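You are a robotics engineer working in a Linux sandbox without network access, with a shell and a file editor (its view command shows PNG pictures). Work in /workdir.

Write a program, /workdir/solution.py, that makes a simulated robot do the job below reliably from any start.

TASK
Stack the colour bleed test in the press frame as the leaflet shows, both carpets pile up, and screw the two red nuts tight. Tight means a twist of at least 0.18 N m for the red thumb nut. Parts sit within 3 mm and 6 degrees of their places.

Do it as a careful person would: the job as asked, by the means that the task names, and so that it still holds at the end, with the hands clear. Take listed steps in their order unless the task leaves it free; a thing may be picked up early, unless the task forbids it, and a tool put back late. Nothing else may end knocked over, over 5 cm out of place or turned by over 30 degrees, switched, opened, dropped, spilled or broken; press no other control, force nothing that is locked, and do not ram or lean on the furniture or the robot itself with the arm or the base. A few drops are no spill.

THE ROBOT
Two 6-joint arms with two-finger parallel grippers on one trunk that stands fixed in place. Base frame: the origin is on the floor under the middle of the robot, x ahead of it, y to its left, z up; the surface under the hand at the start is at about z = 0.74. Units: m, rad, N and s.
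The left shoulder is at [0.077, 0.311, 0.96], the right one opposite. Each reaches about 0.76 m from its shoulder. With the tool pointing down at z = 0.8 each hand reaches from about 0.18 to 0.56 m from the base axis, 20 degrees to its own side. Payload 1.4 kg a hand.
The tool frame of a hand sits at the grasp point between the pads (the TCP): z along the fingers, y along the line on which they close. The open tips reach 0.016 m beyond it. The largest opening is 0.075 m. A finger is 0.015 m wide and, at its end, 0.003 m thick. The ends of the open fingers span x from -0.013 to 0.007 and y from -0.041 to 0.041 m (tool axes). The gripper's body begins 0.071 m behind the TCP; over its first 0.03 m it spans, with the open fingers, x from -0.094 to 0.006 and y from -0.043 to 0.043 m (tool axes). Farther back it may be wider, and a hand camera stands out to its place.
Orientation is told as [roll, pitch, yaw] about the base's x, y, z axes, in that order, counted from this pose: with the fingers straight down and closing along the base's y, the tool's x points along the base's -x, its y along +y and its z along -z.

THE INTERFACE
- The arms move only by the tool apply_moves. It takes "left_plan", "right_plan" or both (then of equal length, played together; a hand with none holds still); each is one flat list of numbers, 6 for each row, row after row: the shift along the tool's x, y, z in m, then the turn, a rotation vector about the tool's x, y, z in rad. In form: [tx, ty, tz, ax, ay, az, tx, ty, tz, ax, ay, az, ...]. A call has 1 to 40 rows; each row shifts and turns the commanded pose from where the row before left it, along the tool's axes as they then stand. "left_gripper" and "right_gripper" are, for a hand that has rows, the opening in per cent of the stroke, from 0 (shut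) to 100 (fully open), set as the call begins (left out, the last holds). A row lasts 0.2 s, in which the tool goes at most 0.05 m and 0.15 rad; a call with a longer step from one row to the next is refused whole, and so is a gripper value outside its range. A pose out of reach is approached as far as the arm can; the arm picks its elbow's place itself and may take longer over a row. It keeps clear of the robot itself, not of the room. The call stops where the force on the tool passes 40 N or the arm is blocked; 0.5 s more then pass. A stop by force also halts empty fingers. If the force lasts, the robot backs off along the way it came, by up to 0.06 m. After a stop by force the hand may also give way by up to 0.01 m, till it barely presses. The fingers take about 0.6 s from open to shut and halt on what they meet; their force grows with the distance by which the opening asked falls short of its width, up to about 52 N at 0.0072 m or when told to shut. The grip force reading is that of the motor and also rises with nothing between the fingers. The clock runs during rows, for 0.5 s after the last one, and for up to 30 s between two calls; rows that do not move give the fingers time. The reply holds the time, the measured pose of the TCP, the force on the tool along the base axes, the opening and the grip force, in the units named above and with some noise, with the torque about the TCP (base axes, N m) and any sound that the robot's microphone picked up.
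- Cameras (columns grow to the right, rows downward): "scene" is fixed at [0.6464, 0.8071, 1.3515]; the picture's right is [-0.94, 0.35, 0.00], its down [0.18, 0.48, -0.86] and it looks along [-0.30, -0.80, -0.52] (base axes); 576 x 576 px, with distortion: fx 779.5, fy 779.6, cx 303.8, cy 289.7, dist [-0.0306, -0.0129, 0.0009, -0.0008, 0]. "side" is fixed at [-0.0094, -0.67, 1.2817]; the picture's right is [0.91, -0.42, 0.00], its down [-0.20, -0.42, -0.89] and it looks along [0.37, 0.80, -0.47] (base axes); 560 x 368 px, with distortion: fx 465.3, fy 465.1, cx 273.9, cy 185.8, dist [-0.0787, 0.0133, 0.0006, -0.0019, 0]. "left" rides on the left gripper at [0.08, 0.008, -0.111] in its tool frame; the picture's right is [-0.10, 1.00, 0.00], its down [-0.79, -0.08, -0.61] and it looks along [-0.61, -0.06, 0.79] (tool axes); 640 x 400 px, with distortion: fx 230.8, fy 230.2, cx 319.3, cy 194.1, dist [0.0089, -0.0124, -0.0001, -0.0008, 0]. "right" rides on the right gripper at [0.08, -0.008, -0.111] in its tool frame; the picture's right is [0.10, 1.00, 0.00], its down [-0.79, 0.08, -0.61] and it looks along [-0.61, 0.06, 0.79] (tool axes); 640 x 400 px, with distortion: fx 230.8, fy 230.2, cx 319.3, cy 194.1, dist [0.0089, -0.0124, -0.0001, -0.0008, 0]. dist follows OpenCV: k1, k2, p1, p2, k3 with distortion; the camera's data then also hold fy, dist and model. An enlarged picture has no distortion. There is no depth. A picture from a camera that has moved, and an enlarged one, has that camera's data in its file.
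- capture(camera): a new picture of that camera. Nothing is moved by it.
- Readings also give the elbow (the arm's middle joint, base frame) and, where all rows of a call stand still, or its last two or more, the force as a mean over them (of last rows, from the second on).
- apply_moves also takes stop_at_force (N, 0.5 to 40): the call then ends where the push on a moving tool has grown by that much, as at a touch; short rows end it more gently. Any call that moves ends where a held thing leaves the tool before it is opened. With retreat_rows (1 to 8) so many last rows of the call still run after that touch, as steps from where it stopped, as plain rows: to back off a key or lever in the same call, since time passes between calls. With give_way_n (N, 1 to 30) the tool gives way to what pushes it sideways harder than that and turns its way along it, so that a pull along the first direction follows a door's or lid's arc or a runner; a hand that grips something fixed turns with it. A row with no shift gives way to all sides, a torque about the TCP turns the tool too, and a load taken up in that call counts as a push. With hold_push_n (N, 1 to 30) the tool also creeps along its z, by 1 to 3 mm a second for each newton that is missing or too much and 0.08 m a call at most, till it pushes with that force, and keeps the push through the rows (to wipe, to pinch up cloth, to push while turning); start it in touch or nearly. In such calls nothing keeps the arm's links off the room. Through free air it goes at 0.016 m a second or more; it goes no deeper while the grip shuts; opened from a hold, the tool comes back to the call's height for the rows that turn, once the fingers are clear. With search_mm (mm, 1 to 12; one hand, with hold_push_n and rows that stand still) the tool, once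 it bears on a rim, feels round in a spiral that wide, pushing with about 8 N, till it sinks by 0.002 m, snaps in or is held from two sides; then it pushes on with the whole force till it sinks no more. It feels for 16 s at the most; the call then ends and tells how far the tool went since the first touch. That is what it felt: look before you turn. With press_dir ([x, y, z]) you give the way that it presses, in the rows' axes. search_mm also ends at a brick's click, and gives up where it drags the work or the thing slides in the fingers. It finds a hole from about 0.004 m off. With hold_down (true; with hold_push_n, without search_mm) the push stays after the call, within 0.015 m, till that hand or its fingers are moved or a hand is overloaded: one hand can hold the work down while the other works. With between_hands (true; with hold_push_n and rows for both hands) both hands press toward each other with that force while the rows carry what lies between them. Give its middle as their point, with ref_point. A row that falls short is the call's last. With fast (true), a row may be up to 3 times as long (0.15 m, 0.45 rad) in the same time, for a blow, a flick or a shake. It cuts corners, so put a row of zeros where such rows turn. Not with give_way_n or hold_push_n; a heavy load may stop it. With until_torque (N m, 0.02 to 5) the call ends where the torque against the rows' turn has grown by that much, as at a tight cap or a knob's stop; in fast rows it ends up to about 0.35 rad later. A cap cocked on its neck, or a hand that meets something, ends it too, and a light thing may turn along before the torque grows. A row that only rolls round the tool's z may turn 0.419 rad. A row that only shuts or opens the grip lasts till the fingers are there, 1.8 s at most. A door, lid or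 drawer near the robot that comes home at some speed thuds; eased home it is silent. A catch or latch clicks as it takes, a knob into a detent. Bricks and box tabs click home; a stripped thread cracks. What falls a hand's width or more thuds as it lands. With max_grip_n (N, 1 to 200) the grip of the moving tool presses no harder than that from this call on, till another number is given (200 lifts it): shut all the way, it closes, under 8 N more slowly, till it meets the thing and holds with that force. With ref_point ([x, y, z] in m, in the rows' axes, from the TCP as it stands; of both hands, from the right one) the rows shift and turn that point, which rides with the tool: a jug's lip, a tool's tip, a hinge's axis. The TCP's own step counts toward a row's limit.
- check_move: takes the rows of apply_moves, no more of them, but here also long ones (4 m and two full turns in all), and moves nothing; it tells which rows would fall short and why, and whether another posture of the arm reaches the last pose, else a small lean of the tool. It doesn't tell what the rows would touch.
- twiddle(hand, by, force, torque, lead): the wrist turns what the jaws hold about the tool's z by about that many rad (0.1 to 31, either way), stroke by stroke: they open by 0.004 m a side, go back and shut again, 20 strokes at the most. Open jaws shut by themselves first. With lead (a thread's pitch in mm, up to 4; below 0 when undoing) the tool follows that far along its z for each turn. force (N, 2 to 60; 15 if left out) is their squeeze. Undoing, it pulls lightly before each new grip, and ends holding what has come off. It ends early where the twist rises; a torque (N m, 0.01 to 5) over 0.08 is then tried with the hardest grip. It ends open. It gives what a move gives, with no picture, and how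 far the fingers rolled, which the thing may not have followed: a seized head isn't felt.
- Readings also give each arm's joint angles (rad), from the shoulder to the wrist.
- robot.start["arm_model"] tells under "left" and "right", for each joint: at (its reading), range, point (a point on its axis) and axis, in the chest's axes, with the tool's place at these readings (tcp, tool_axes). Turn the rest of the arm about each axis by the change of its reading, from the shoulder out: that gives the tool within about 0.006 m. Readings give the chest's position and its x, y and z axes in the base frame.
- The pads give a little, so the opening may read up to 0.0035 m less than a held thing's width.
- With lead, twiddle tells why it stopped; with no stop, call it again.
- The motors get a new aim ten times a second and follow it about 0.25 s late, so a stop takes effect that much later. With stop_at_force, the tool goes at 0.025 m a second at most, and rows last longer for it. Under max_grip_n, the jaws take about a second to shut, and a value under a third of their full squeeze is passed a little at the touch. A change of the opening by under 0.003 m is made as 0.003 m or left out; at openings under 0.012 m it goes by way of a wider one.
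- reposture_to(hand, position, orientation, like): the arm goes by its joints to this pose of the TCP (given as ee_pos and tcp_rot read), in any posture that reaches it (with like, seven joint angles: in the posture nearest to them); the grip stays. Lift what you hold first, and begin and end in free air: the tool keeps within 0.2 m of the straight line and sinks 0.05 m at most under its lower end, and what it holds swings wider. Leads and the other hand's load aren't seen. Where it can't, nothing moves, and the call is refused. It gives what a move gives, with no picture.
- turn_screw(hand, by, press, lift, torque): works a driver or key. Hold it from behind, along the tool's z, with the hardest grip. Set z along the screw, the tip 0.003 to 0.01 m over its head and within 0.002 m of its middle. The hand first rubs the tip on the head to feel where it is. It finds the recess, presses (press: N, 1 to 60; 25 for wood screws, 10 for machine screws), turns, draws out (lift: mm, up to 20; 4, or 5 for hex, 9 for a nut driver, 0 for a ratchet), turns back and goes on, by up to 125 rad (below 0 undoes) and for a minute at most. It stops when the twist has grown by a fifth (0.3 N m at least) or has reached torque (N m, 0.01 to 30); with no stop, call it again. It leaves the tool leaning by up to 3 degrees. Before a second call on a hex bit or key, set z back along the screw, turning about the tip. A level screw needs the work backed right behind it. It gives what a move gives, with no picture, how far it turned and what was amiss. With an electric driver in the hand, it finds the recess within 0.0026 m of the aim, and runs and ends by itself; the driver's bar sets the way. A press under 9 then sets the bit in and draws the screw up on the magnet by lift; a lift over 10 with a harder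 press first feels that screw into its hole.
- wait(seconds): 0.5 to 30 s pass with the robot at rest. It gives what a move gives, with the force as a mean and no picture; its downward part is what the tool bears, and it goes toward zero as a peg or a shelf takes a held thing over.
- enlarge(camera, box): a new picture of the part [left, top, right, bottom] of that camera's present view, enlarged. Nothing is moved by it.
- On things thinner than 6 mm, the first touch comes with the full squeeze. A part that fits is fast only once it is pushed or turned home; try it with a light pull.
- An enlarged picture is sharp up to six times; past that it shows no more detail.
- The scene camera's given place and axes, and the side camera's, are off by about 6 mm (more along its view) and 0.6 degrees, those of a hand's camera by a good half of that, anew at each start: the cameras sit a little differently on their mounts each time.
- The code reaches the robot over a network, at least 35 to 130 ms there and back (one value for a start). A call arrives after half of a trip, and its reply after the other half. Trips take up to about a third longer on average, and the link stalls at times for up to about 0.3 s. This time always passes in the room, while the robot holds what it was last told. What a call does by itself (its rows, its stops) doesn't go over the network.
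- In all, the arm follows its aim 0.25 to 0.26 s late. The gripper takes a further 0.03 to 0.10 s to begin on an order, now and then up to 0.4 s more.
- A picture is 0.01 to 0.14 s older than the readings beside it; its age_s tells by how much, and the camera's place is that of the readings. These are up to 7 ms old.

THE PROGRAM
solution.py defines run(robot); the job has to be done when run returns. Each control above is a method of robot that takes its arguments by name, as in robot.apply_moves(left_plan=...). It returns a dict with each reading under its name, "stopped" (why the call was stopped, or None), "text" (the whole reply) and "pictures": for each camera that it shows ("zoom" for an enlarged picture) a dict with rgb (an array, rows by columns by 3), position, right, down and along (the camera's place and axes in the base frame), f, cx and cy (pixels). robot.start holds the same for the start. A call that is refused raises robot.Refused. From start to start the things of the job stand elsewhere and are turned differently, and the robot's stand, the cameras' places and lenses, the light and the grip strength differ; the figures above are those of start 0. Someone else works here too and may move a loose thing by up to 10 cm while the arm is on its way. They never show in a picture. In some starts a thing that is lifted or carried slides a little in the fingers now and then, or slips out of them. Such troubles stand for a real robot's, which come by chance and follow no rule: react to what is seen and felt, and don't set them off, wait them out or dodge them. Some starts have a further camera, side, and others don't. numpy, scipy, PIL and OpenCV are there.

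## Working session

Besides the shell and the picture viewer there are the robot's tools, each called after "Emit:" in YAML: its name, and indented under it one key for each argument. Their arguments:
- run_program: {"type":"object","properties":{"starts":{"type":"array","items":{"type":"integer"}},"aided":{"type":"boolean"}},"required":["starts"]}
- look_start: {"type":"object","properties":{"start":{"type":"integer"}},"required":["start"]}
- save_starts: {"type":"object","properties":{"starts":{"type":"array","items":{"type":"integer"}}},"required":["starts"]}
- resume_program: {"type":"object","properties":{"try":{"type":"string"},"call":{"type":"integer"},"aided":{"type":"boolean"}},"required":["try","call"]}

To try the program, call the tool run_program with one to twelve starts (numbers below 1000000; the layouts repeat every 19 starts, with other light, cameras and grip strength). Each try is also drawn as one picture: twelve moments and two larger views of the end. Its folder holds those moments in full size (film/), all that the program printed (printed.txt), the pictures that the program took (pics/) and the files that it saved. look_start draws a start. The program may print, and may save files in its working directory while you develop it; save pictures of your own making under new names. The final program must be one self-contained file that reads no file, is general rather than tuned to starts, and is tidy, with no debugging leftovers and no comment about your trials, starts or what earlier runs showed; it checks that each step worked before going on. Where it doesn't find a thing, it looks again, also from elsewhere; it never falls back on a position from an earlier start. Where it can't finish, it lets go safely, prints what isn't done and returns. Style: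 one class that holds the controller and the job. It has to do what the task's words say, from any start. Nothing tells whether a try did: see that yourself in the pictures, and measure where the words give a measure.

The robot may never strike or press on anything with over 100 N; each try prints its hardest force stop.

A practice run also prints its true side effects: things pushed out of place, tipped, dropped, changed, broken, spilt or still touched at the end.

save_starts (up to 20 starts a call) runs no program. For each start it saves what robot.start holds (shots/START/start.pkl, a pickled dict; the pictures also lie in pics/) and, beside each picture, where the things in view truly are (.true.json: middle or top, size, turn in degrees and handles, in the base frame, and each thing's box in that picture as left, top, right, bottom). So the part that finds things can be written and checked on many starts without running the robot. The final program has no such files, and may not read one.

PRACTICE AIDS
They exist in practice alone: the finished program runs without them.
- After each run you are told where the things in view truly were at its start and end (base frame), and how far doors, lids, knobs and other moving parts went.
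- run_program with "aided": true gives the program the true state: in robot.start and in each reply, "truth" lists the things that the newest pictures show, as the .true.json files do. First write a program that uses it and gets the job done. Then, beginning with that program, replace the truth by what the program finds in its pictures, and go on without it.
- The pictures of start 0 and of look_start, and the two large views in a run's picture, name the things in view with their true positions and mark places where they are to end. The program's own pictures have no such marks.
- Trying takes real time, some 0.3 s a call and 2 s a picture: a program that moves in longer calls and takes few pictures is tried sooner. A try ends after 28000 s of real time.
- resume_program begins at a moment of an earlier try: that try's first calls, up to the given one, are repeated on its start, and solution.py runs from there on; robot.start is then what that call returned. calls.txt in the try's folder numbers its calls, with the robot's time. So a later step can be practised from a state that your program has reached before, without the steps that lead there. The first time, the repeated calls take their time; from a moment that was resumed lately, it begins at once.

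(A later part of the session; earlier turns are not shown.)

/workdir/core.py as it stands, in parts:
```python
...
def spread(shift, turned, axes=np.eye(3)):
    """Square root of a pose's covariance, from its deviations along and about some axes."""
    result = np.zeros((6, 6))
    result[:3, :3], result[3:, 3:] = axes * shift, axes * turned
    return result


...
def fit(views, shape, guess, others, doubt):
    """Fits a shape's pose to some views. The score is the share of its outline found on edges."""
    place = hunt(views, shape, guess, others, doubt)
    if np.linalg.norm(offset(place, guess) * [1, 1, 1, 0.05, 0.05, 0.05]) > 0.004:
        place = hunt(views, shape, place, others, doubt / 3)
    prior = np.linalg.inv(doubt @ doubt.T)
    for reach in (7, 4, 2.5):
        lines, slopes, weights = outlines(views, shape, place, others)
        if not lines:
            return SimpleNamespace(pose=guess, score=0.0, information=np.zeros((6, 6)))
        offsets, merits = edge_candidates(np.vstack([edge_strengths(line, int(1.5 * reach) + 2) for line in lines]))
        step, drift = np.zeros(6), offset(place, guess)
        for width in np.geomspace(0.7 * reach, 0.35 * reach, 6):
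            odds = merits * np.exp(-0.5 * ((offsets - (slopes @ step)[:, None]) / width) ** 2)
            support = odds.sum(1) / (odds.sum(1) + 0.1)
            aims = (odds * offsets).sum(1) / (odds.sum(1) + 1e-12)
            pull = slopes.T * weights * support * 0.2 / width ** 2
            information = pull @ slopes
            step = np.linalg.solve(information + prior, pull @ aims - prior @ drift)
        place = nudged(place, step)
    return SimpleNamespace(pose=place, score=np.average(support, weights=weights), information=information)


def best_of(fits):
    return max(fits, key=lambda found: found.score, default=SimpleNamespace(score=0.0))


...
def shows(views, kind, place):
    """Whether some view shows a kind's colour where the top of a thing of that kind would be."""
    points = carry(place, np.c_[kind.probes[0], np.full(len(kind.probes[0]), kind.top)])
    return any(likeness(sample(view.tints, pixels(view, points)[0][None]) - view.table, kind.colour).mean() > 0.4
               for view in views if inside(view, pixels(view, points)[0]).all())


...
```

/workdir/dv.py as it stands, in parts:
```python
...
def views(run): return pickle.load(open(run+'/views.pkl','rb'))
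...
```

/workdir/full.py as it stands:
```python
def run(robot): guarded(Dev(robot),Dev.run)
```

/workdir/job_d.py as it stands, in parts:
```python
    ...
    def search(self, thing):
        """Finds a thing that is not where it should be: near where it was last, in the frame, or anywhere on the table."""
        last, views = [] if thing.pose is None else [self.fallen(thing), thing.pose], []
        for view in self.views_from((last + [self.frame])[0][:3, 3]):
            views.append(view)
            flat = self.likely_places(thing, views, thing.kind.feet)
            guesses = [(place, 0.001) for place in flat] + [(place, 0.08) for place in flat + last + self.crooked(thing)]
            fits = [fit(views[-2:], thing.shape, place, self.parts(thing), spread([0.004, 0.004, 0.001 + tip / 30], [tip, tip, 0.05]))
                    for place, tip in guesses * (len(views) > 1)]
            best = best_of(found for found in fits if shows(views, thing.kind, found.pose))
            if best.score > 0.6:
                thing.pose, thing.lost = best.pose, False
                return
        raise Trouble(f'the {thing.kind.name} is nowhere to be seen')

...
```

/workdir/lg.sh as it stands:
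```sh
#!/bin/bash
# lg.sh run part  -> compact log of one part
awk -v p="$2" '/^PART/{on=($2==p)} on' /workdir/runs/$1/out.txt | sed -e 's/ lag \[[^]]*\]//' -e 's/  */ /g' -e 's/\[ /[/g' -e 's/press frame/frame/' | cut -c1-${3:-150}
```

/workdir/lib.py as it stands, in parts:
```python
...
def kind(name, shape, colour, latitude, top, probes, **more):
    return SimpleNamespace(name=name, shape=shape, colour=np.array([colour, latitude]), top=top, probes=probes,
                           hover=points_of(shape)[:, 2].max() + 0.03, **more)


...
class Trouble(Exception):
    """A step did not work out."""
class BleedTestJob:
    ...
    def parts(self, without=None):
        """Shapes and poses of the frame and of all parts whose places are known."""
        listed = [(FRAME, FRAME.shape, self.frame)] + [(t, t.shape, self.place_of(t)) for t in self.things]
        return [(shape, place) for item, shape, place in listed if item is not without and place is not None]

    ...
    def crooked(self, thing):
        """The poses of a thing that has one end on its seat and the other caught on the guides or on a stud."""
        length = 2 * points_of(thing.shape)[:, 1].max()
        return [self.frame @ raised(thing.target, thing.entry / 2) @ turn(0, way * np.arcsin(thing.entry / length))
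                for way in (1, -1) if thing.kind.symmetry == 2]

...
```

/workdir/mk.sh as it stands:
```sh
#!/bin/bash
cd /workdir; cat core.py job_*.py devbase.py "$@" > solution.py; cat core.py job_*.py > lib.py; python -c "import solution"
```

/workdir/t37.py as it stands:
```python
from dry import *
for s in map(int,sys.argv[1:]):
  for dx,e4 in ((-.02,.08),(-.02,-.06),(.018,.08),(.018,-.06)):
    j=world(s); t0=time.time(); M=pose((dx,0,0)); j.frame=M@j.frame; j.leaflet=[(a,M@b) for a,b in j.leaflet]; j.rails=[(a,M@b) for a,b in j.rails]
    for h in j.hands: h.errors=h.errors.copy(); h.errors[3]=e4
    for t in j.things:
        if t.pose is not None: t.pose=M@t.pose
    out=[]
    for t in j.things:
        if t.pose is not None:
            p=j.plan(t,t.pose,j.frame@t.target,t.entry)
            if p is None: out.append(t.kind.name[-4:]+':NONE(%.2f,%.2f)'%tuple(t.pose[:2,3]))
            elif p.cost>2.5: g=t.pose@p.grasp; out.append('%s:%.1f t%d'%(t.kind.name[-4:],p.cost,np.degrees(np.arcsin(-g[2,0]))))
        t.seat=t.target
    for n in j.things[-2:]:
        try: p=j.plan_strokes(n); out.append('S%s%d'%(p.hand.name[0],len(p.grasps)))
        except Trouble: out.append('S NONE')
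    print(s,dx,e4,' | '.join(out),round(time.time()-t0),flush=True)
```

```bash
cd /workdir && grep -h "^real" runs/023_start*/out.txt runs/025_start*/out.txt | tr '\n' ';'; python - <<'EOF'
c=open('core.py').read()
c=c.replace("return SimpleNamespace(pose=guess, score=0.0, information=np.zeros((6, 6)))","return SimpleNamespace(pose=guess, score=0.0, count=0)")
c=c.replace("score=np.average(support, weights=weights), information=information)","score=np.average(support, weights=weights), count=len(weights), information=information)")
open('core.py','w').write(c)
d=open('job_d.py').read()
old=d[d.index("            guesses = [(place, 0.001)"):d.index("        raise Trouble(f'the {thing.kind.name} is nowhere")]
new='''            best = SimpleNamespace(score=0.6)
            for tip, places in ((0.001, flat), (0.08, flat + last + self.crooked(thing))) * (len(views) > 1):
                doubt = spread([0.004, 0.004, 0.001 + tip / 30], [tip, tip, 0.05])
                fits = (fit(views[-2:], thing.shape, place, self.parts(thing), doubt) for place in places)
                found = best_of(found for found in fits if found.count > 50 and shows(views, thing.kind, found.pose))
                if found.score > best.score + tip:
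                    best, thing.pose, thing.lost = found, found.pose, False
            if not thing.lost:
                return
'''
d=d.replace(old,new)
open('job_d.py','w').write(d)
EOF
sed -n '/def search/,/nowhere/p' job_d.py
```

```text
real 530 cpu 33 sim 540.7 calls 408;real 459 cpu 29 sim 501.3 calls 345;real 422 cpu 40 sim 458.1 calls 350;real 644 cpu 44 sim 718.9 calls 498;real 757 cpu 402 sim 478.9 calls 179;real 1172 cpu 64 sim 1135.9 calls 651;real 413 cpu 34 sim 453.5 calls 324;real 441 cpu 169 sim 333.2 calls 142;real 474 cpu 35 sim 480.5 calls 342;real 721 cpu 41 sim 758.1 calls 534;real 1178 cpu 55 sim 1103.1 calls 624;real 386 cpu 30 sim 413.2 calls 305;real 1394 cpu 115 sim 1287.7 calls 724;real 1630 cpu 159 sim 1519.9 calls 855;real 1593 cpu 867 sim 994.3 calls 582;real 1401 cpu 147 sim 1313.5 calls 711;    def search(self, thing):
        """Finds a thing that is not where it should be: near where it was last, in the frame, or anywhere on the table."""
        last, views = [] if thing.pose is None else [self.fallen(thing), thing.pose], []
        for view in self.views_from((last + [self.frame])[0][:3, 3]):
            views.append(view)
            flat = self.likely_places(thing, views, thing.kind.feet)
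            best = SimpleNamespace(score=0.6)
            for tip, places in ((0.001, flat), (0.08, flat + last + self.crooked(thing))) * (len(views) > 1):
                doubt = spread([0.004, 0.004, 0.001 + tip / 30], [tip, tip, 0.05])
                fits = (fit(views[-2:], thing.shape, place, self.parts(thing), doubt) for place in places)
                found = best_of(found for found in fits if found.count > 50 and shows(views, thing.kind, found.pose))
                if found.score > best.score + tip:
                    best, thing.pose, thing.lost = found, found.pose, False
            if not thing.lost:
                return
        raise Trouble(f'the {thing.kind.name} is nowhere to be seen')
```

```bash
cd /workdir && ./mk.sh full.py && cat > sm.sh <<'EOF'
#!/bin/bash
# sm.sh 030 -> per start summary
for r in /workdir/runs/$1_start*; do echo "== ${r##*/} $(grep ^real $r/out.txt) $(tail -1 $r/printed.txt 2>/dev/null | cut -c1-100)"; awk '/^PART/{if(p!="")printf "%s:%d/%d/%d ",p,l,t,w; p=$2;l=-1;t=0;w=0} /SEEN line_up/{l++} /step line_up/{t++} /WIGGLE/{w++} /REGROUP/{m=m "\n    P" p " " $0} /Traceback/{m=m "\n  TRACEBACK"} END{print m}' $r/out.txt | sed 's/  */ /g'; done
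EOF
chmod +x sm.sh
```

```text
(no output)
```

Emit:
run_program:
  starts: [0,2,3,5,6,7,9,10,12,14,15,16]
  aided: true

```text
start 0: the program ran to its end; ended at 1219 s after 645 calls; force stops 0; side effects: none; picture: runs/030_start0/film.png
truly, at the start (base frame, m): red carpet specimen middle [0.31, 0.208, 0.757], turned -81.0 degrees; white felt pad middle [0.385, 0.217, 0.755], turned -80.0 degrees; amber divider plate middle [0.418, -0.179, 0.755], turned -95.0 degrees; blue carpet specimen middle [0.343, -0.175, 0.757], turned -91.0 degrees; white felt pad middle [0.459, 0.227, 0.755], turned -85.0 degrees; pressure bar middle [0.217, 0.152, 0.754], turned -86.0 degrees; press load middle [0.219, -0.186, 0.771], turned -147.0 degrees; red thumb nut middle [0.473, 0.011, 0.75], turned 32.0 degrees; red thumb nut middle [0.258, -0.101, 0.75], turned 90.0 degrees; specimen rest middle [0.38, -0.177, 0.746], turned -93.0 degrees; blue tube plug middle [0.226, 0.453, 0.747], turned 1.0 degrees; blue tube plug middle [0.306, 0.453, 0.747], turned 1.0 degrees; press frame middle [0.385, 0.025, 0.783], turned -90.0 degrees; green tube plug middle [0.266, 0.633, 0.747], turned 1.0 degrees; green tube plug middle [0.186, 0.633, 0.747], turned 1.0 degrees; yellow tube plug middle [0.346, 0.633, 0.747], turned 1.0 degrees
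truly, at the end (base frame, m): red carpet specimen middle [0.384, 0.026, 0.76], turned -90.0 degrees; white felt pad middle [0.384, 0.026, 0.768], turned -90.0 degrees; amber divider plate middle [0.385, 0.026, 0.773], turned -91.0 degrees; blue carpet specimen middle [0.386, 0.026, 0.781], turned -90.0 degrees; white felt pad middle [0.386, 0.024, 0.789], turned -90.0 degrees; pressure bar middle [0.386, 0.026, 0.805], turned -90.0 degrees; press load middle [0.386, 0.026, 0.832], turned -146.0 degrees; red thumb nut middle [0.385, 0.097, 0.811], turned 21.0 degrees; red thumb nut middle [0.385, -0.047, 0.811], turned 79.0 degrees; blue tube plug middle [0.226, 0.453, 0.747], turned 1.0 degrees; blue tube plug middle [0.306, 0.453, 0.747], turned 1.0 degrees; specimen rest middle [0.385, 0.217, 0.746], turned -83.0 degrees; green tube plug middle [0.266, 0.633, 0.747], turned 1.0 degrees; yellow tube plug middle [0.346, 0.633, 0.747], turned 1.0 degrees; specimen rest middle [0.38, -0.177, 0.746], turned -93.0 degrees; red carpet strip middle [0.075, -0.712, 0.788], turned -180.0 degrees
The test is stacked and both thumb nuts are tight.

start 2: the program ran to its end; ended at 679 s after 467 calls; force stops 0; side effects: none; picture: runs/030_start2/film.png
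truly, at the start (base frame, m): red carpet specimen middle [0.46, 0.141, 0.757], turned -93.0 degrees; white felt pad middle [0.534, 0.134, 0.755], turned -92.0 degrees; amber divider plate middle [0.556, -0.298, 0.755], turned -70.0 degrees; blue carpet specimen middle [0.487, -0.326, 0.757], turned -66.0 degrees; white felt pad middle [0.609, 0.128, 0.755], turned -97.0 degrees; pressure bar middle [0.331, -0.094, 0.754], turned -65.0 degrees; press load middle [0.587, -0.043, 0.771], turned 83.0 degrees; red thumb nut middle [0.364, -0.301, 0.75], turned 0.0 degrees; red thumb nut middle [0.402, -0.225, 0.75], turned 11.0 degrees; press frame middle [0.485, -0.075, 0.783], turned -90.0 degrees; specimen rest middle [0.521, -0.312, 0.746], turned -68.0 degrees; specimen rest middle [0.534, 0.134, 0.746], turned -95.0 degrees; blue tube plug middle [0.326, 0.353, 0.747], turned 1.0 degrees; blue tube plug middle [0.406, 0.353, 0.747], turned 1.0 degrees
truly, at the end (base frame, m): red carpet specimen middle [0.484, -0.075, 0.76], turned -90.0 degrees; white felt pad middle [0.484, -0.075, 0.768], turned -90.0 degrees; amber divider plate middle [0.484, -0.074, 0.774], turned -90.0 degrees; blue carpet specimen middle [0.485, -0.074, 0.782], turned 90.0 degrees; white felt pad middle [0.501, 0.262, 0.746], turned -90.0 degrees; pressure bar middle [0.331, -0.094, 0.754], turned -65.0 degrees; press load middle [0.587, -0.043, 0.771], turned 83.0 degrees; red thumb nut middle [0.364, -0.301, 0.75], turned 0.0 degrees; red thumb nut middle [0.402, -0.225, 0.75], turned 11.0 degrees; blue tube plug middle [0.326, 0.353, 0.747], turned 1.0 degrees; green tube plug middle [0.286, 0.533, 0.747], turned 1.0 degrees; blue tube plug middle [0.406, 0.353, 0.747], turned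 1.0 degrees; green tube plug middle [0.366, 0.533, 0.747], turned 1.0 degrees; specimen rest middle [0.521, -0.312, 0.746], turned -68.0 degrees
Mishap: the white felt is not where it was.
Mishap: the white felt is not where it was.
Mishap: the white felt is not where it was.
Mishap: the white felt is not where it was.
Mishap: the white felt is not where it was.
Mishap: the white felt is not where it was.
Mishap: the white felt is not where it was.
Mishap: the white felt is not where it was.
Not done: the white felt is not in its place. Left to do: white felt, pressure bar, press load, thumb nut, thumb nut, tightening the nuts.

start 3: the program ran to its end; ended at 1259 s after 714 calls; force stops 0; side effects: none; picture: runs/030_start3/film.png
truly, at the start (base frame, m): red carpet specimen middle [0.34, 0.174, 0.757], turned -99.0 degrees; white felt pad middle [0.413, 0.159, 0.755], turned -98.0 degrees; amber divider plate middle [0.489, -0.254, 0.755], turned -81.0 degrees; blue carpet specimen middle [0.416, -0.269, 0.757], turned -77.0 degrees; white felt pad middle [0.487, 0.144, 0.755], turned -103.0 degrees; pressure bar middle [0.529, -0.067, 0.754], turned 95.0 degrees; press load middle [0.247, -0.112, 0.771], turned -123.0 degrees; red thumb nut middle [0.342, -0.028, 0.75], turned -81.0 degrees; red thumb nut middle [0.354, -0.081, 0.75], turned -140.0 degrees; specimen rest middle [0.413, 0.159, 0.746], turned -101.0 degrees; press frame middle [0.435, -0.075, 0.783], turned -90.0 degrees; specimen rest middle [0.453, -0.262, 0.746], turned -79.0 degrees; blue tube plug middle [0.356, 0.353, 0.747], turned 1.0 degrees; blue tube plug middle [0.276, 0.353, 0.747], turned 1.0 degrees; leaflet middle [0.686, -0.093, 0.873], turned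 -92.0 degrees
truly, at the end (base frame, m): red carpet specimen middle [0.434, -0.075, 0.76], turned -90.0 degrees; white felt pad middle [0.436, -0.076, 0.789], turned -90.0 degrees; amber divider plate middle [0.435, -0.075, 0.773], turned -90.0 degrees; blue carpet specimen middle [0.436, -0.075, 0.781], turned -90.0 degrees; white felt pad middle [0.434, -0.076, 0.768], turned -90.0 degrees; pressure bar middle [0.435, -0.075, 0.805], turned 90.0 degrees; press load middle [0.435, -0.076, 0.832], turned -124.0 degrees; red thumb nut middle [0.435, -0.003, 0.811], turned -70.0 degrees; red thumb nut middle [0.434, -0.147, 0.811], turned -154.0 degrees; blue tube plug middle [0.276, 0.353, 0.747], turned 1.0 degrees; blue tube plug middle [0.356, 0.353, 0.747], turned 1.0 degrees; green tube plug middle [0.236, 0.533, 0.747], turned 1.0 degrees; green tube plug middle [0.316, 0.533, 0.747], turned 1.0 degrees; yellow tube plug middle [0.396, 0.533, 0.747], turned 1.0 degrees; specimen rest middle [0.453, -0.262, 0.746], turned -79.0 degrees; specimen rest middle [0.413, 0.159, 0.746], turned -101.0 degrees
The test is stacked and both thumb nuts are tight.

start 5: the program ran to its end; ended at 1347 s after 719 calls; force stops 0; side effects: none; picture: runs/030_start5/film.png
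truly, at the start (base frame, m): red carpet specimen middle [0.236, 0.162, 0.757], turned -96.0 degrees; white felt pad middle [0.31, 0.152, 0.755], turned -95.0 degrees; amber divider plate middle [0.481, -0.234, 0.755], turned -85.0 degrees; blue carpet specimen middle [0.406, -0.243, 0.757], turned -81.0 degrees; white felt pad middle [0.384, 0.141, 0.755], turned -100.0 degrees; pressure bar middle [0.236, -0.072, 0.754], turned -127.0 degrees; press load middle [0.3, -0.294, 0.771], turned 138.0 degrees; red thumb nut middle [0.482, 0.014, 0.75], turned -19.0 degrees; red thumb nut middle [0.319, -0.216, 0.75], turned 109.0 degrees; specimen rest middle [0.31, 0.152, 0.746], turned -98.0 degrees; specimen rest middle [0.443, -0.239, 0.746], turned -83.0 degrees; press frame middle [0.385, -0.025, 0.783], turned -90.0 degrees; leaflet middle [0.635, -0.043, 0.873], turned -89.0 degrees; blue tube plug middle [0.306, 0.403, 0.747], turned 1.0 degrees; blue tube plug middle [0.226, 0.403, 0.747], turned 1.0 degrees
truly, at the end (base frame, m): red carpet specimen middle [0.385, -0.024, 0.76], turned -90.0 degrees; white felt pad middle [0.384, -0.026, 0.768], turned -90.0 degrees; amber divider plate middle [0.385, -0.024, 0.773], turned -90.0 degrees; blue carpet specimen middle [0.386, -0.024, 0.781], turned -90.0 degrees; white felt pad middle [0.386, -0.024, 0.789], turned -90.0 degrees; pressure bar middle [0.386, -0.024, 0.805], turned -90.0 degrees; press load middle [0.386, -0.025, 0.832], turned 142.0 degrees; red thumb nut middle [0.385, 0.047, 0.811], turned -22.0 degrees; red thumb nut middle [0.385, -0.097, 0.811], turned 90.0 degrees; blue tube plug middle [0.226, 0.403, 0.747], turned 1.0 degrees; blue tube plug middle [0.306, 0.403, 0.747], turned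 1.0 degrees; green tube plug middle [0.266, 0.583, 0.747], turned 1.0 degrees; yellow tube plug middle [0.346, 0.583, 0.747], turned 1.0 degrees; specimen rest middle [0.31, 0.152, 0.746], turned -98.0 degrees; specimen rest middle [0.443, -0.239, 0.746], turned -83.0 degrees; red carpet strip middle [0.075, -0.762, 0.788], turned -180.0 degrees
Mishap: the thumb nut is not where it was.
The test is stacked and both thumb nuts are tight.

start 6: the program ran to its end; ended at 1225 s after 650 calls; force stops 0; side effects: none; picture: runs/030_start6/film.png
truly, at the start (base frame, m): red carpet specimen middle [0.256, 0.266, 0.757], turned -73.0 degrees; white felt pad middle [0.328, 0.285, 0.755], turned -72.0 degrees; amber divider plate middle [0.427, -0.094, 0.755], turned -69.0 degrees; blue carpet specimen middle [0.358, -0.124, 0.757], turned -65.0 degrees; white felt pad middle [0.401, 0.304, 0.755], turned -77.0 degrees; pressure bar middle [0.226, 0.044, 0.754], turned -109.0 degrees; press load middle [0.491, 0.022, 0.771], turned 71.0 degrees; red thumb nut middle [0.498, 0.108, 0.75], turned 29.0 degrees; red thumb nut middle [0.257, -0.109, 0.75], turned -38.0 degrees; specimen rest middle [0.328, 0.285, 0.746], turned -75.0 degrees; press frame middle [0.385, 0.075, 0.783], turned -90.0 degrees; blue tube plug middle [0.306, 0.503, 0.747], turned 1.0 degrees; blue tube plug middle [0.226, 0.503, 0.747], turned 1.0 degrees; red carpet strip middle [0.075, -0.662, 0.788], turned -180.0 degrees; orange seal ring middle [0.22, -0.715, 0.748], turned -180.0 degrees; specimen rest middle [0.393, -0.109, 0.746], turned -67.0 degrees
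truly, at the end (base frame, m): red carpet specimen middle [0.386, 0.076, 0.76], turned -90.0 degrees; white felt pad middle [0.386, 0.075, 0.789], turned -91.0 degrees; amber divider plate middle [0.385, 0.076, 0.773], turned -91.0 degrees; blue carpet specimen middle [0.386, 0.076, 0.781], turned -90.0 degrees; white felt pad middle [0.385, 0.076, 0.768], turned -90.0 degrees; pressure bar middle [0.386, 0.075, 0.806], turned -90.0 degrees; press load middle [0.386, 0.075, 0.833], turned 71.0 degrees; red thumb nut middle [0.386, 0.147, 0.811], turned 47.0 degrees; red thumb nut middle [0.385, 0.003, 0.811], turned -39.0 degrees; blue tube plug middle [0.226, 0.503, 0.747], turned 1.0 degrees; blue tube plug middle [0.306, 0.503, 0.747], turned 1.0 degrees; specimen rest middle [0.328, 0.285, 0.746], turned -75.0 degrees; green tube plug middle [0.266, 0.683, 0.747], turned 1.0 degrees; red carpet strip middle [0.075, -0.662, 0.788], turned -180.0 degrees; green tube plug middle [0.186, 0.683, 0.747], turned 1.0 degrees; yellow tube plug middle [0.346, 0.683, 0.747], turned 1.0 degrees
The test is stacked and both thumb nuts are tight.

start 7: the program ran to its end; ended at 1287 s after 712 calls; force stops 0; side effects: none; picture: runs/030_start7/film.png
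truly, at the start (base frame, m): red carpet specimen middle [0.413, 0.223, 0.757], turned -78.0 degrees; white felt pad middle [0.487, 0.236, 0.755], turned -77.0 degrees; amber divider plate middle [0.594, -0.172, 0.755], turned -58.0 degrees; blue carpet specimen middle [0.532, -0.215, 0.757], turned -54.0 degrees; white felt pad middle [0.561, 0.249, 0.755], turned -82.0 degrees; pressure bar middle [0.315, 0.053, 0.754], turned -68.0 degrees; press load middle [0.314, -0.168, 0.771], turned 146.0 degrees; red thumb nut middle [0.418, -0.111, 0.75], turned 9.0 degrees; red thumb nut middle [0.4, -0.225, 0.75], turned 8.0 degrees; press frame middle [0.485, 0.025, 0.783], turned -90.0 degrees; specimen rest middle [0.487, 0.236, 0.746], turned -80.0 degrees; specimen rest middle [0.563, -0.193, 0.746], turned -56.0 degrees; blue tube plug middle [0.326, 0.453, 0.747], turned 1.0 degrees; blue tube plug middle [0.406, 0.453, 0.747], turned 1.0 degrees
truly, at the end (base frame, m): red carpet specimen middle [0.486, 0.025, 0.76], turned -90.0 degrees; white felt pad middle [0.486, 0.025, 0.768], turned -90.0 degrees; amber divider plate middle [0.486, 0.026, 0.774], turned 90.0 degrees; blue carpet specimen middle [0.485, 0.026, 0.782], turned 90.0 degrees; white felt pad middle [0.486, 0.024, 0.79], turned -90.0 degrees; pressure bar middle [0.486, 0.024, 0.806], turned -91.0 degrees; press load middle [0.486, 0.025, 0.833], turned 163.0 degrees; red thumb nut middle [0.485, 0.097, 0.812], turned -76.0 degrees; red thumb nut middle [0.485, -0.047, 0.812], turned -49.0 degrees; blue tube plug middle [0.326, 0.453, 0.747], turned 1.0 degrees; blue tube plug middle [0.406, 0.453, 0.747], turned 1.0 degrees; green tube plug middle [0.286, 0.633, 0.747], turned 1.0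 degrees; green tube plug middle [0.366, 0.633, 0.747], turned 1.0 degrees; specimen rest middle [0.487, 0.236, 0.746], turned -80.0 degrees; red carpet strip middle [0.175, -0.712, 0.788], turned -180.0 degrees; yellow tube plug middle [0.446, 0.633, 0.747], turned 1.0 degrees
Mishap: the thumb nut is not where it was.
The test is stacked and both thumb nuts are tight.

start 9: the program ran to its end; ended at 1301 s after 712 calls; force stops 0; side effects: none; picture: runs/030_start9/film.png
truly, at the start (base frame, m): red carpet specimen middle [0.281, 0.269, 0.757], turned -61.0 degrees; white felt pad middle [0.348, 0.303, 0.755], turned -60.0 degrees; amber divider plate middle [0.436, -0.116, 0.755], turned -83.0 degrees; blue carpet specimen middle [0.362, -0.127, 0.757], turned -79.0 degrees; white felt pad middle [0.415, 0.336, 0.755], turned -65.0 degrees; pressure bar middle [0.251, 0.061, 0.754], turned 100.0 degrees; press load middle [0.279, -0.106, 0.771], turned 62.0 degrees; red thumb nut middle [0.281, -0.184, 0.75], turned -21.0 degrees; red thumb nut middle [0.495, -0.028, 0.75], turned -92.0 degrees; specimen rest middle [0.348, 0.303, 0.746], turned -63.0 degrees; specimen rest middle [0.399, -0.121, 0.746], turned -81.0 degrees; press frame middle [0.385, 0.075, 0.783], turned -90.0 degrees; blue tube plug middle [0.306, 0.503, 0.747], turned 1.0 degrees; blue tube plug middle [0.226, 0.503, 0.747], turned 1.0 degrees; leaflet middle [0.697, 0.025, 0.873], turned -93.0 degrees
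truly, at the end (base frame, m): red carpet specimen middle [0.386, 0.075, 0.76], turned -90.0 degrees; white felt pad middle [0.386, 0.074, 0.768], turned -90.0 degrees; amber divider plate middle [0.385, 0.076, 0.773], turned -90.0 degrees; blue carpet specimen middle [0.385, 0.075, 0.781], turned -90.0 degrees; white felt pad middle [0.386, 0.075, 0.789], turned -90.0 degrees; pressure bar middle [0.386, 0.074, 0.805], turned 90.0 degrees; press load middle [0.386, 0.075, 0.832], turned 108.0 degrees; red thumb nut middle [0.385, 0.003, 0.811], turned -20.0 degrees; red thumb nut middle [0.385, 0.147, 0.811], turned -91.0 degrees; blue tube plug middle [0.226, 0.503, 0.747], turned 1.0 degrees; blue tube plug middle [0.306, 0.503, 0.747], turned 1.0 degrees; specimen rest middle [0.348, 0.303, 0.746], turned -63.0 degrees; red carpet strip middle [0.075, -0.662, 0.788], turned -180.0 degrees; green tube plug middle [0.266, 0.683, 0.747], turned 1.0 degrees; green tube plug middle [0.186, 0.683, 0.747], turned 1.0 degrees; yellow tube plug middle [0.346, 0.683, 0.747], turned 1.0 degrees
Mishap: the press load is not where it was.
The test is stacked and both thumb nuts are tight.

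start 10: the program ran to its end; ended at 1283 s after 691 calls; force stops 0; side effects: none; picture: runs/030_start10/film.png
truly, at the start (base frame, m): red carpet specimen middle [0.413, 0.142, 0.757], turned -76.0 degrees; white felt pad middle [0.486, 0.158, 0.755], turned -75.0 degrees; amber divider plate middle [0.488, -0.194, 0.755], turned -93.0 degrees; blue carpet specimen middle [0.413, -0.193, 0.757], turned -89.0 degrees; white felt pad middle [0.559, 0.173, 0.755], turned -80.0 degrees; pressure bar middle [0.25, 0.097, 0.754], turned -86.0 degrees; press load middle [0.276, -0.198, 0.771], turned 44.0 degrees; red thumb nut middle [0.257, -0.03, 0.75], turned -82.0 degrees; red thumb nut middle [0.31, -0.128, 0.75], turned -14.0 degrees; blue tube plug middle [0.276, 0.403, 0.747], turned 1.0 degrees; blue tube plug middle [0.356, 0.403, 0.747], turned 1.0 degrees; green tube plug middle [0.236, 0.583, 0.747], turned 1.0 degrees; green tube plug middle [0.316, 0.583, 0.747], turned 1.0 degrees; yellow tube plug middle [0.396, 0.583, 0.747], turned 1.0 degrees; specimen rest middle [0.45, -0.194, 0.746], turned -91.0 degrees; press frame middle [0.435, -0.025, 0.783], turned -90.0 degrees
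truly, at the end (base frame, m): red carpet specimen middle [0.434, -0.025, 0.76], turned -90.0 degrees; white felt pad middle [0.435, -0.026, 0.789], turned -90.0 degrees; amber divider plate middle [0.434, -0.025, 0.773], turned -90.0 degrees; blue carpet specimen middle [0.435, -0.024, 0.781], turned -90.0 degrees; white felt pad middle [0.434, -0.025, 0.768], turned -90.0 degrees; pressure bar middle [0.435, -0.025, 0.805], turned -90.0 degrees; press load middle [0.435, -0.025, 0.832], turned 44.0 degrees; red thumb nut middle [0.434, 0.047, 0.811], turned -72.0 degrees; red thumb nut middle [0.435, -0.097, 0.811], turned -32.0 degrees; blue tube plug middle [0.276, 0.403, 0.747], turned 1.0 degrees; blue tube plug middle [0.356, 0.403, 0.747], turned 1.0 degrees; green tube plug middle [0.236, 0.583, 0.747], turned 1.0 degrees; green tube plug middle [0.316, 0.583, 0.747], turned 1.0 degrees; yellow tube plug middle [0.396, 0.583, 0.747], turned 1.0 degrees; specimen rest middle [0.45, -0.194, 0.746], turned -91.0 degrees; specimen rest middle [0.485, 0.158, 0.746], turned -78.0 degrees
The test is stacked and both thumb nuts are tight.

start 12: the program ran to its end; ended at 832 s after 561 calls; force stops 0; side effects: none; picture: runs/030_start12/film.png
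truly, at the start (base frame, m): red carpet specimen middle [0.233, 0.156, 0.757], turned -53.0 degrees; white felt pad middle [0.294, 0.199, 0.755], turned -52.0 degrees; amber divider plate middle [0.454, -0.215, 0.755], turned -82.0 degrees; blue carpet specimen middle [0.38, -0.229, 0.757], turned -78.0 degrees; white felt pad middle [0.356, 0.242, 0.755], turned -57.0 degrees; pressure bar middle [0.202, -0.009, 0.754], turned 74.0 degrees; press load middle [0.298, -0.171, 0.771], turned -167.0 degrees; red thumb nut middle [0.301, -0.092, 0.75], turned 73.0 degrees; red thumb nut middle [0.199, -0.273, 0.75], turned 115.0 degrees; specimen rest middle [0.417, -0.222, 0.746], turned -80.0 degrees; specimen rest middle [0.294, 0.199, 0.746], turned -55.0 degrees; press frame middle [0.385, -0.025, 0.783], turned -90.0 degrees; leaflet middle [0.605, -0.02, 0.873], turned -90.0 degrees; blue tube plug middle [0.306, 0.403, 0.747], turned 1.0 degrees; blue tube plug middle [0.226, 0.403, 0.747], turned 1.0 degrees
truly, at the end (base frame, m): red carpet specimen middle [0.384, -0.024, 0.76], turned -90.0 degrees; white felt pad middle [0.385, -0.026, 0.789], turned -90.0 degrees; amber divider plate middle [0.384, -0.024, 0.774], turned -90.0 degrees; blue carpet specimen middle [0.384, -0.025, 0.782], turned -90.0 degrees; white felt pad middle [0.384, -0.025, 0.768], turned -90.0 degrees; pressure bar middle [0.384, -0.025, 0.806], turned 90.0 degrees; press load middle [0.385, -0.024, 0.833], turned -167.0 degrees; red thumb nut middle [0.385, 0.047, 0.82], turned 74.0 degrees; red thumb nut middle [0.199, -0.273, 0.75], turned 115.0 degrees; blue tube plug middle [0.226, 0.403, 0.747], turned 1.0 degrees; blue tube plug middle [0.306, 0.403, 0.747], turned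 1.0 degrees; green tube plug middle [0.266, 0.583, 0.747], turned 1.0 degrees; specimen rest middle [0.295, 0.199, 0.746], turned -55.0 degrees; green tube plug middle [0.186, 0.583, 0.747], turned 1.0 degrees; yellow tube plug middle [0.346, 0.583, 0.747], turned 1.0 degrees; specimen rest middle [0.417, -0.222, 0.746], turned -80.0 degrees
Mishap: the thumb nut is not where it was.
Mishap: the thumb nut is not where it was.
Mishap: the thumb nut is not where it was.
Mishap: the thumb nut is not where it was.
Mishap: the thumb nut is not where it was.
Mishap: the thumb nut is not where it was.
Mishap: the thumb nut is not where it was.
Mishap: the thumb nut is not where it was.
Not done: the thumb nut is not in its place. Left to do: thumb nut, tightening the nuts.

start 14: the program ran to its end; ended at 1228 s after 676 calls; force stops 0; side effects: none; picture: runs/030_start14/film.png
truly, at the start (base frame, m): red carpet specimen middle [0.346, 0.092, 0.757], turned -53.0 degrees; white felt pad middle [0.408, 0.135, 0.755], turned -52.0 degrees; amber divider plate middle [0.475, -0.248, 0.755], turned -92.0 degrees; blue carpet specimen middle [0.4, -0.248, 0.757], turned -88.0 degrees; white felt pad middle [0.469, 0.178, 0.755], turned -57.0 degrees; pressure bar middle [0.304, -0.067, 0.754], turned 117.0 degrees; press load middle [0.239, -0.297, 0.771], turned -1.0 degrees; red thumb nut middle [0.387, -0.353, 0.75], turned -37.0 degrees; red thumb nut middle [0.324, -0.257, 0.75], turned 176.0 degrees; specimen rest middle [0.438, -0.248, 0.746], turned -90.0 degrees; specimen rest middle [0.408, 0.135, 0.746], turned -55.0 degrees; press frame middle [0.435, -0.075, 0.783], turned -90.0 degrees; blue tube plug middle [0.276, 0.353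, 0.747], turned 1.0 degrees; blue tube plug middle [0.356, 0.353, 0.747], turned 1.0 degrees; leaflet middle [0.68, -0.081, 0.873], turned -98.0 degrees
truly, at the end (base frame, m): red carpet specimen middle [0.434, -0.075, 0.76], turned -90.0 degrees; white felt pad middle [0.434, -0.075, 0.768], turned -90.0 degrees; amber divider plate middle [0.435, -0.075, 0.773], turned -90.0 degrees; blue carpet specimen middle [0.435, -0.075, 0.781], turned -90.0 degrees; white felt pad middle [0.436, -0.075, 0.789], turned -90.0 degrees; pressure bar middle [0.436, -0.074, 0.805], turned 90.0 degrees; press load middle [0.436, -0.074, 0.832], turned -2.0 degrees; red thumb nut middle [0.435, -0.147, 0.811], turned -38.0 degrees; red thumb nut middle [0.435, -0.003, 0.811], turned 168.0 degrees; blue tube plug middle [0.276, 0.353, 0.747], turned 1.0 degrees; green tube plug middle [0.236, 0.533, 0.747], turned 1.0 degrees; blue tube plug middle [0.356, 0.353, 0.747], turned 1.0 degrees; green tube plug middle [0.316, 0.533, 0.747], turned 1.0 degrees; yellow tube plug middle [0.396, 0.533, 0.747], turned 1.0 degrees; specimen rest middle [0.438, -0.248, 0.746], turned -90.0 degrees; specimen rest middle [0.408, 0.135, 0.746], turned -55.0 degrees
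The test is stacked and both thumb nuts are tight.

start 15: the program ran to its end; ended at 1520 s after 862 calls; force stops 0; side effects: none; picture: runs/030_start15/film.png
truly, at the start (base frame, m): red carpet specimen middle [0.429, 0.179, 0.757], turned -87.0 degrees; white felt pad middle [0.504, 0.179, 0.755], turned -86.0 degrees; amber divider plate middle [0.491, -0.239, 0.755], turned -98.0 degrees; blue carpet specimen middle [0.417, -0.231, 0.757], turned -94.0 degrees; white felt pad middle [0.579, 0.18, 0.755], turned -91.0 degrees; pressure bar middle [0.345, 0.091, 0.754], turned -83.0 degrees; press load middle [0.6, -0.32, 0.771], turned 111.0 degrees; red thumb nut middle [0.364, -0.051, 0.75], turned -73.0 degrees; red thumb nut middle [0.43, -0.01, 0.75], turned -85.0 degrees; specimen rest middle [0.454, -0.235, 0.746], turned -96.0 degrees; specimen rest middle [0.504, 0.179, 0.746], turned -89.0 degrees; press frame middle [0.535, -0.025, 0.783], turned -90.0 degrees; blue tube plug middle [0.376, 0.403, 0.747], turned 1.0 degrees; blue tube plug middle [0.456, 0.403, 0.747], turned 1.0 degrees
truly, at the end (base frame, m): red carpet specimen middle [0.534, -0.024, 0.76], turned -90.0 degrees; white felt pad middle [0.535, -0.026, 0.768], turned -90.0 degrees; amber divider plate middle [0.535, -0.025, 0.773], turned -90.0 degrees; blue carpet specimen middle [0.536, -0.025, 0.781], turned -90.0 degrees; white felt pad middle [0.535, -0.026, 0.789], turned -90.0 degrees; pressure bar middle [0.536, -0.026, 0.805], turned -90.0 degrees; press load middle [0.536, -0.026, 0.832], turned 110.0 degrees; red thumb nut middle [0.535, -0.097, 0.811], turned -100.0 degrees; red thumb nut middle [0.535, 0.047, 0.811], turned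 -106.0 degrees; blue tube plug middle [0.376, 0.403, 0.747], turned 1.0 degrees; green tube plug middle [0.336, 0.583, 0.747], turned 1.0 degrees; blue tube plug middle [0.456, 0.403, 0.747], turned 1.0 degrees; green tube plug middle [0.416, 0.583, 0.747], turned 1.0 degrees; specimen rest middle [0.454, -0.235, 0.746], turned -96.0 degrees; yellow tube plug middle [0.496, 0.583, 0.747], turned 1.0 degrees; red carpet strip middle [0.225, -0.762, 0.788], turned -180.0 degrees
Mishap: the thumb nut does not go into its place.
The test is stacked and both thumb nuts are tight.

start 16: the program ran to its end; ended at 1227 s after 678 calls; force stops 0; side effects: none; picture: runs/030_start16/film.png
truly, at the start (base frame, m): red carpet specimen middle [0.277, 0.106, 0.757], turned -94.0 degrees; white felt pad middle [0.352, 0.098, 0.755], turned -93.0 degrees; amber divider plate middle [0.445, -0.27, 0.755], turned -96.0 degrees; blue carpet specimen middle [0.37, -0.265, 0.757], turned -92.0 degrees; white felt pad middle [0.426, 0.089, 0.755], turned -98.0 degrees; pressure bar middle [0.204, -0.228, 0.754], turned -88.0 degrees; press load middle [0.315, -0.359, 0.771], turned 178.0 degrees; red thumb nut middle [0.296, -0.189, 0.75], turned 162.0 degrees; red thumb nut middle [0.378, -0.364, 0.75], turned -176.0 degrees; specimen rest middle [0.408, -0.267, 0.746], turned -94.0 degrees; press frame middle [0.385, -0.075, 0.783], turned -90.0 degrees; specimen rest middle [0.352, 0.098, 0.746], turned -96.0 degrees; leaflet middle [0.676, -0.031, 0.873], turned -87.0 degrees; blue tube plug middle [0.306, 0.353, 0.747], turned 1.0 degrees; blue tube plug middle [0.226, 0.353, 0.747], turned 1.0 degrees
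truly, at the end (base frame, m): red carpet specimen middle [0.384, -0.076, 0.76], turned -90.0 degrees; white felt pad middle [0.384, -0.074, 0.768], turned -90.0 degrees; amber divider plate middle [0.386, -0.075, 0.773], turned -90.0 degrees; blue carpet specimen middle [0.384, -0.076, 0.781], turned -90.0 degrees; white felt pad middle [0.385, -0.075, 0.789], turned -90.0 degrees; pressure bar middle [0.386, -0.075, 0.805], turned -90.0 degrees; press load middle [0.385, -0.074, 0.832], turned 180.0 degrees; red thumb nut middle [0.385, -0.003, 0.811], turned 135.0 degrees; red thumb nut middle [0.385, -0.147, 0.811], turned -167.0 degrees; blue tube plug middle [0.226, 0.353, 0.747], turned 1.0 degrees; blue tube plug middle [0.306, 0.353, 0.747], turned 1.0 degrees; green tube plug middle [0.266, 0.533, 0.747], turned 1.0 degrees; green tube plug middle [0.186, 0.533, 0.747], turned 1.0 degrees; yellow tube plug middle [0.346, 0.533, 0.747], turned 1.0 degrees; specimen rest middle [0.408, -0.267, 0.746], turned -94.0 degrees; specimen rest middle [0.352, 0.098, 0.746], turned -96.0 degrees
The test is stacked and both thumb nuts are tight.
```

```bash
cd /workdir && ./sm.sh 030
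```

```text
== 030_start0 real 1375 cpu 114 sim 1218.9 calls 645 The test is stacked and both thumb nuts are tight.
0:1/1/0 1:1/1/0 2:1/1/0 3:2/1/0 4:1/1/0 5:2/1/0 6:3/1/0 7:3/1/0 8:2/1/0 
== 030_start10 real 1456 cpu 112 sim 1282.7 calls 691 The test is stacked and both thumb nuts are tight.
0:1/1/0 1:2/1/0 2:2/1/0 3:2/1/0 4:1/1/0 5:2/1/0 6:2/1/0 7:7/4/0 8:4/2/0 
== 030_start12 real 921 cpu 123 sim 832.3 calls 561 Not done: the thumb nut is not in its place. Left to do: thumb nut, tightening the nuts.
0:2/1/0 1:1/1/0 2:2/1/0 3:1/1/0 4:2/1/0 5:2/1/0 6:1/1/0 7:2/1/0 
 P8 REGROUP 456 Trouble('the thumb nut is not where it was')
 P8 REGROUP 470 Trouble('the thumb nut is not where it was')
 P8 REGROUP 484 Trouble('the thumb nut is not where it was')
 P8 REGROUP 498 Trouble('the thumb nut is not where it was')
 P8 REGROUP 512 Trouble('the thumb nut is not where it was')
 P8 REGROUP 526 Trouble('the thumb nut is not where it was')
 P8 REGROUP 540 Trouble('the thumb nut is not where it was')
 P8 REGROUP 555 Trouble('the thumb nut is not where it was')
== 030_start14 real 1475 cpu 107 sim 1228.2 calls 676 The test is stacked and both thumb nuts are tight.
0:1/1/0 1:3/1/0 2:3/1/0 3:2/1/0 4:4/1/0 5:2/1/0 6:1/1/0 7:2/1/0 8:1/1/0 
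== 030_start15 real 1777 cpu 129 sim 1519.7 calls 862 The test is stacked and both thumb nuts are tight.
0:3/1/0 1:6/1/0 2:4/2/0 3:4/1/0 4:4/1/0 5:4/1/0 6:3/1/0 7:2/1/0 8:14/10/0 
 P8 REGROUP 593 Trouble('the thumb nut does not go into its place')
== 030_start16 real 1416 cpu 111 sim 1226.8 calls 678 The test is stacked and both thumb nuts are tight.
0:3/1/0 1:2/1/0 2:1/1/0 3:1/1/0 4:4/1/0 5:2/1/1 6:2/1/0 7:2/1/0 8:2/1/0 
== 030_start2 real 700 cpu 86 sim 679.3 calls 467 Not done: the white felt is not in its place. Left to do: white felt, pressure bar, press load, thum
0:4/2/0 1:4/1/0 2:3/2/0 3:4/3/0 
 P4 REGROUP 336 Trouble('the white felt is not where it was')
 P4 REGROUP 354 Trouble('the white felt is not where it was')
 P4 REGROUP 371 Trouble('the white felt is not where it was')
 P4 REGROUP 388 Trouble('the white felt is not where it was')
 P4 REGROUP 408 Trouble('the white felt is not where it was')
 P4 REGROUP 425 Trouble('the white felt is not where it was')
 P4 REGROUP 443 Trouble('the white felt is not where it was')
 P4 REGROUP 461 Trouble('the white felt is not where it was')
== 030_start3 real 1431 cpu 120 sim 1258.6 calls 714 The test is stacked and both thumb nuts are tight.
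0:2/2/0 1:4/1/0 2:2/1/0 3:3/1/0 4:2/1/0 5:3/1/0 6:2/1/0 7:4/3/0 8:2/1/0 
== 030_start5 real 1501 cpu 126 sim 1347.1 calls 719 The test is stacked and both thumb nuts are tight.
0:3/1/0 1:4/2/0 2:1/1/0 3:1/1/0 4:1/1/0 5:4/1/0 6:2/1/0 7:2/1/0 8:3/1/0 
 P7 REGROUP 440 Trouble('the thumb nut is not where it was')
== 030_start6 real 1370 cpu 112 sim 1225.1 calls 650 The test is stacked and both thumb nuts are tight.
0:2/1/0 1:1/1/0 2:3/2/0 3:1/1/0 4:1/1/0 5:2/1/0 6:3/1/0 7:2/1/1 8:2/1/0 
== 030_start7 real 1477 cpu 114 sim 1286.4 calls 712 The test is stacked and both thumb nuts are tight.
0:2/1/0 1:3/1/0 2:3/1/0 3:2/1/0 4:2/1/0 5:7/3/0 6:3/1/0 7:2/1/0 8:5/4/0 
 P7 REGROUP 447 Trouble('the thumb nut is not where it was')
== 030_start9 real 1435 cpu 124 sim 1300.7 calls 712 The test is stacked and both thumb nuts are tight.
0:3/1/0 1:2/1/0 2:2/1/0 3:3/1/0 4:1/1/0 5:4/1/0 6:2/1/0 7:4/2/0 8:4/1/0 
 P6 REGROUP 382 Trouble('the press load is not where it was')
```

```bash
cd /workdir; ./lg.sh 030_start12 8 130 | head -14; ./lg.sh 030_start2 4 130 | head -44; ./lg.sh 030_start15 8 110 | grep -E "SEEN|line_up|PICK|WITN" | head -22
```

```text
PART 8 thumb nut 452 660.0
 PICK right cost 2.3 yaw 0 tilt -35 shift [0.01 0. 0.0188]
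 fit [456] thumb nut 0.56 [72] [-0.2 -1.8 4.7 0. 0. -0. ]
 REGROUP 456 Trouble('the thumb nut is not where it was')
 squeeze 460 0.0616 0.1
 fit [464, 467] thumb nut 0.79 [72, 96] [-1.4 -2.8 1.8 -0. -0. -0.1]
 fit [464, 467] thumb nut 0.83 [97, 96] [-1.2 -2.6 4.4 -5.8 -25.1 -1.4]
 fit [464, 467] thumb nut 0.83 [97, 96] [-1.2 -2.6 4.4 -5.8 -25.1 -1.4]
 fit [464, 467] thumb nut 0.83 [97, 96] [-1.2 -2.6 4.4 -5.8 -25.1 -1.4]
 PICK right cost 2.2 yaw 0 tilt -34 shift [0.01 0. 0.0188]
 fit [470] thumb nut 0.59 [72] [0.4 1.5 3.1 0. 0. 0. ]
 REGROUP 470 Trouble('the thumb nut is not where it was')
 squeeze 474 0.0616 0.1
 fit [478, 481] thumb nut 0.81 [72, 96] [-1.5 0.3 1.9 -0. -0. 0.1]
PART 4 white felt 309 426.3
 PICK left cost 3.4 yaw -101 tilt 39 shift [-0.0016 0.0015 0.0142]
 fit [314] white felt 0.83 [172] [1.9 -1.5 0.8 -0. -0.1 -14.9]
 step pick 315 err [-0.3 0.2 2.7 -0.7 0.6 0.8] 
 fit [317] white felt 0.80 [172] [-0.2 -0.5 -0. -0. 0. -0.6]
 step pick 318 err [0.8 1.1 0.6 -1.3 -1.5 3.2] 
 step pick 319 err [1. 1.7 1.1 -1.4 -2.1 2.8] 
 step pick 320 err [0.3 1.2 0.3 -0.5 -3.3 -0.9] 
 squeeze 321 0.0398 16.4
 step set_down 324 err [-1.8 -0.7 1.5 3.9 3.9 1.3] h -27.2
 step set_down 325 err [0.6 0.6 -0. -3.6 -3.1 3.4] h -36.6
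 step set_down 326 err [2.2 1. 2.2 -2.1 -5.9 3.1] h -38.4
 step set_down 327 err [2.4 1.3 4. -2.7 -5.7 3.9] h -38.6
 squeeze 329 0.0578 0.1
 PICK left cost 1.5 yaw -89 tilt 29 shift [0. 0.0071 0.0184]
 fit [333] white felt 0.68 [172] [-1.7 4.1 3.5 -0.1 -0.1 11.1]
 step pick 334 err [2.5 -3.4 2.1 -1.6 -5.5 -4.8] 
 fit [336] white felt 0.54 [172] [1.7 -2.9 4.5 -0.4 -0.1 15.6]
 REGROUP 336 Trouble('the white felt is not where it was')
 squeeze 339 0.0749 0.0
 fit [344, 347] white felt 0.85 [200, 223] [-0.5 -1.4 1.3 0.1 -0.1 35.6]
 fit [344, 347] white felt 0.81 [200, 223] [1.5 0.9 -5.3 0.1 -0. 37.1]
 fit [344, 347] white felt 0.86 [200, 224] [-0.4 -1.3 1.9 43.2 -65.7 41.3]
 fit [344, 347] white felt 0.86 [200, 224] [2.4 1.6 -9.3 39.5 -57.6 41.4]
 fit [344, 347] white felt 0.86 [200, 224] [0.8 -2.6 2.3 46.5 -62.9 -7.9]
 fit [344, 347] white felt 0.86 [200, 224] [0.7 -2.7 -1.4 45.2 -60.2 -7.9]
 fit [344, 347] white felt 0.57 [127, 0] [-5. 3. -5.2 -16.9 -32.9 15.1]
 fit [344, 347] white felt 0.74 [92, 0] [-2.7 -1.6 -4.4 -21.8 75.3 -40. ]
 TRUTH FOUND white felt true [16. 337. 6.] -90.0 4 mine-true [1.6 -0.8 -2.4] yaw -90.3 tilt 0.0
 PICK left cost 1.4 yaw -89 tilt 29 shift [0. 0.0071 0.0184]
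 fit [350] white felt 0.67 [172] [-0.8 -1.2 -0.2 0.8 0.1 23.3]
 step pick 351 err [1. 1.7 3. -0.7 -8. 2.8] 
 fit [354] white felt 0.58 [172] [-0.3 -1.5 -0.6 0.4 -0.1 4.3]
 REGROUP 354 Trouble('the white felt is not where it was')
 squeeze 357 0.0748 0.0
 fit [362, 365] white felt 0.85 [200, 223] [-0.7 1.2 1.3 0.1 -0.1 33.5]
 fit [362, 365] white felt 0.82 [200, 223] [1.3 0.5 -5.3 0.1 -0. 36.2]
 fit [362, 365] white felt 0.50 [222, 0] [3.6 5.1 0. -0. -0. 60.2]
 fit [362, 365] white felt 0.87 [200, 223] [-0.6 1.3 2. 44.7 -43.1 40.2]
 fit [362, 365] white felt 0.87 [200, 223] [2.2 1.2 -9.3 41.9 -37.6 40.4]
 fit [362, 365] white felt 0.51 [222, 0] [3.6 4.2 -1.4 -57.2 0.7 76. ]
 fit [362, 365] white felt 0.87 [200, 223] [0.6 0.9 2. 47.3 -39.8 -17.8]
 fit [362, 365] white felt 0.87 [200, 223] [0.6 0.9 1.1 46.2 -39.4 -17.8]
 fit [362, 365] white felt 0.59 [141, 0] [-5.4 2.5 -5.6 -19.9 -27.5 18.9]
 PICK right cost 1.1 yaw 75 tilt 19 shift [-0.0012 -0.0044 0.0214]
 WITNESS 541 True [-252. 144. 276.]
 SEEN line_up [2.3 2.3 28. 0.7 -0.1 -0.1] aside 3.3
 SEEN line_up [-0.7 -2.6 3.6 0.2 0.1 0. ] aside 2.7
 SEEN line_up [0.6 0.8 6.2 0.3 -0.2 0.1] aside 1.0
 step line_up 556 err [-0.3 0.2 4. -0.4 1.6 -0.8] h 14.0
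 SEEN line_up [-0.3 -0.2 0.5 -0.1 0.1 -0.1] aside 0.4
 step line_up 562 err [0.9 0.3 3.7 1.2 -3.4 -0.5] h 13.7
 SEEN line_up [-0.3 -0.3 3.8 -0.1 0.1 -0.2] aside 0.5
 step line_up 569 err [0.9 0.3 3.9 2. -5.2 -0.6] h 13.9
 SEEN line_up [1.1 0.5 4.6 -0. -0.2 -0. ] aside 1.2
 step line_up 575 err [-0.6 -0.3 3.7 0.4 -0.4 -1. ] h 13.7
 SEEN line_up [-0.4 -0.5 2.7 0.3 -0. 0.3] aside 0.7
 step line_up 581 err [1.3 -0.4 5.1 -2.5 -3.4 -9.2] h 15.1
 SEEN line_up [-0.8 -0.4 2. 0.1 0.1 -0. ] aside 0.9
 step line_up 587 err [0.8 0.1 4.2 -4.7 -0.1 -6.8] h 14.2
 SEEN line_up [0.5 -0.5 2.7 -0.3 0.1 -0.3] aside 0.8
 step line_up 593 err [0.9 0.3 5. 2. -5.2 -0.6] h 15.0
 WITNESS 600 True [-216. 110. 263.]
 SEEN line_up [-2. -1.1 20.8 -0.4 0.3 -0.2] aside 2.3
 SEEN line_up [4. -2. 14.4 0.7 -0.8 0.3] aside 4.6
 SEEN line_up [-0.8 -0.7 2.6 0.2 0.3 -0.1] aside 1.1
```

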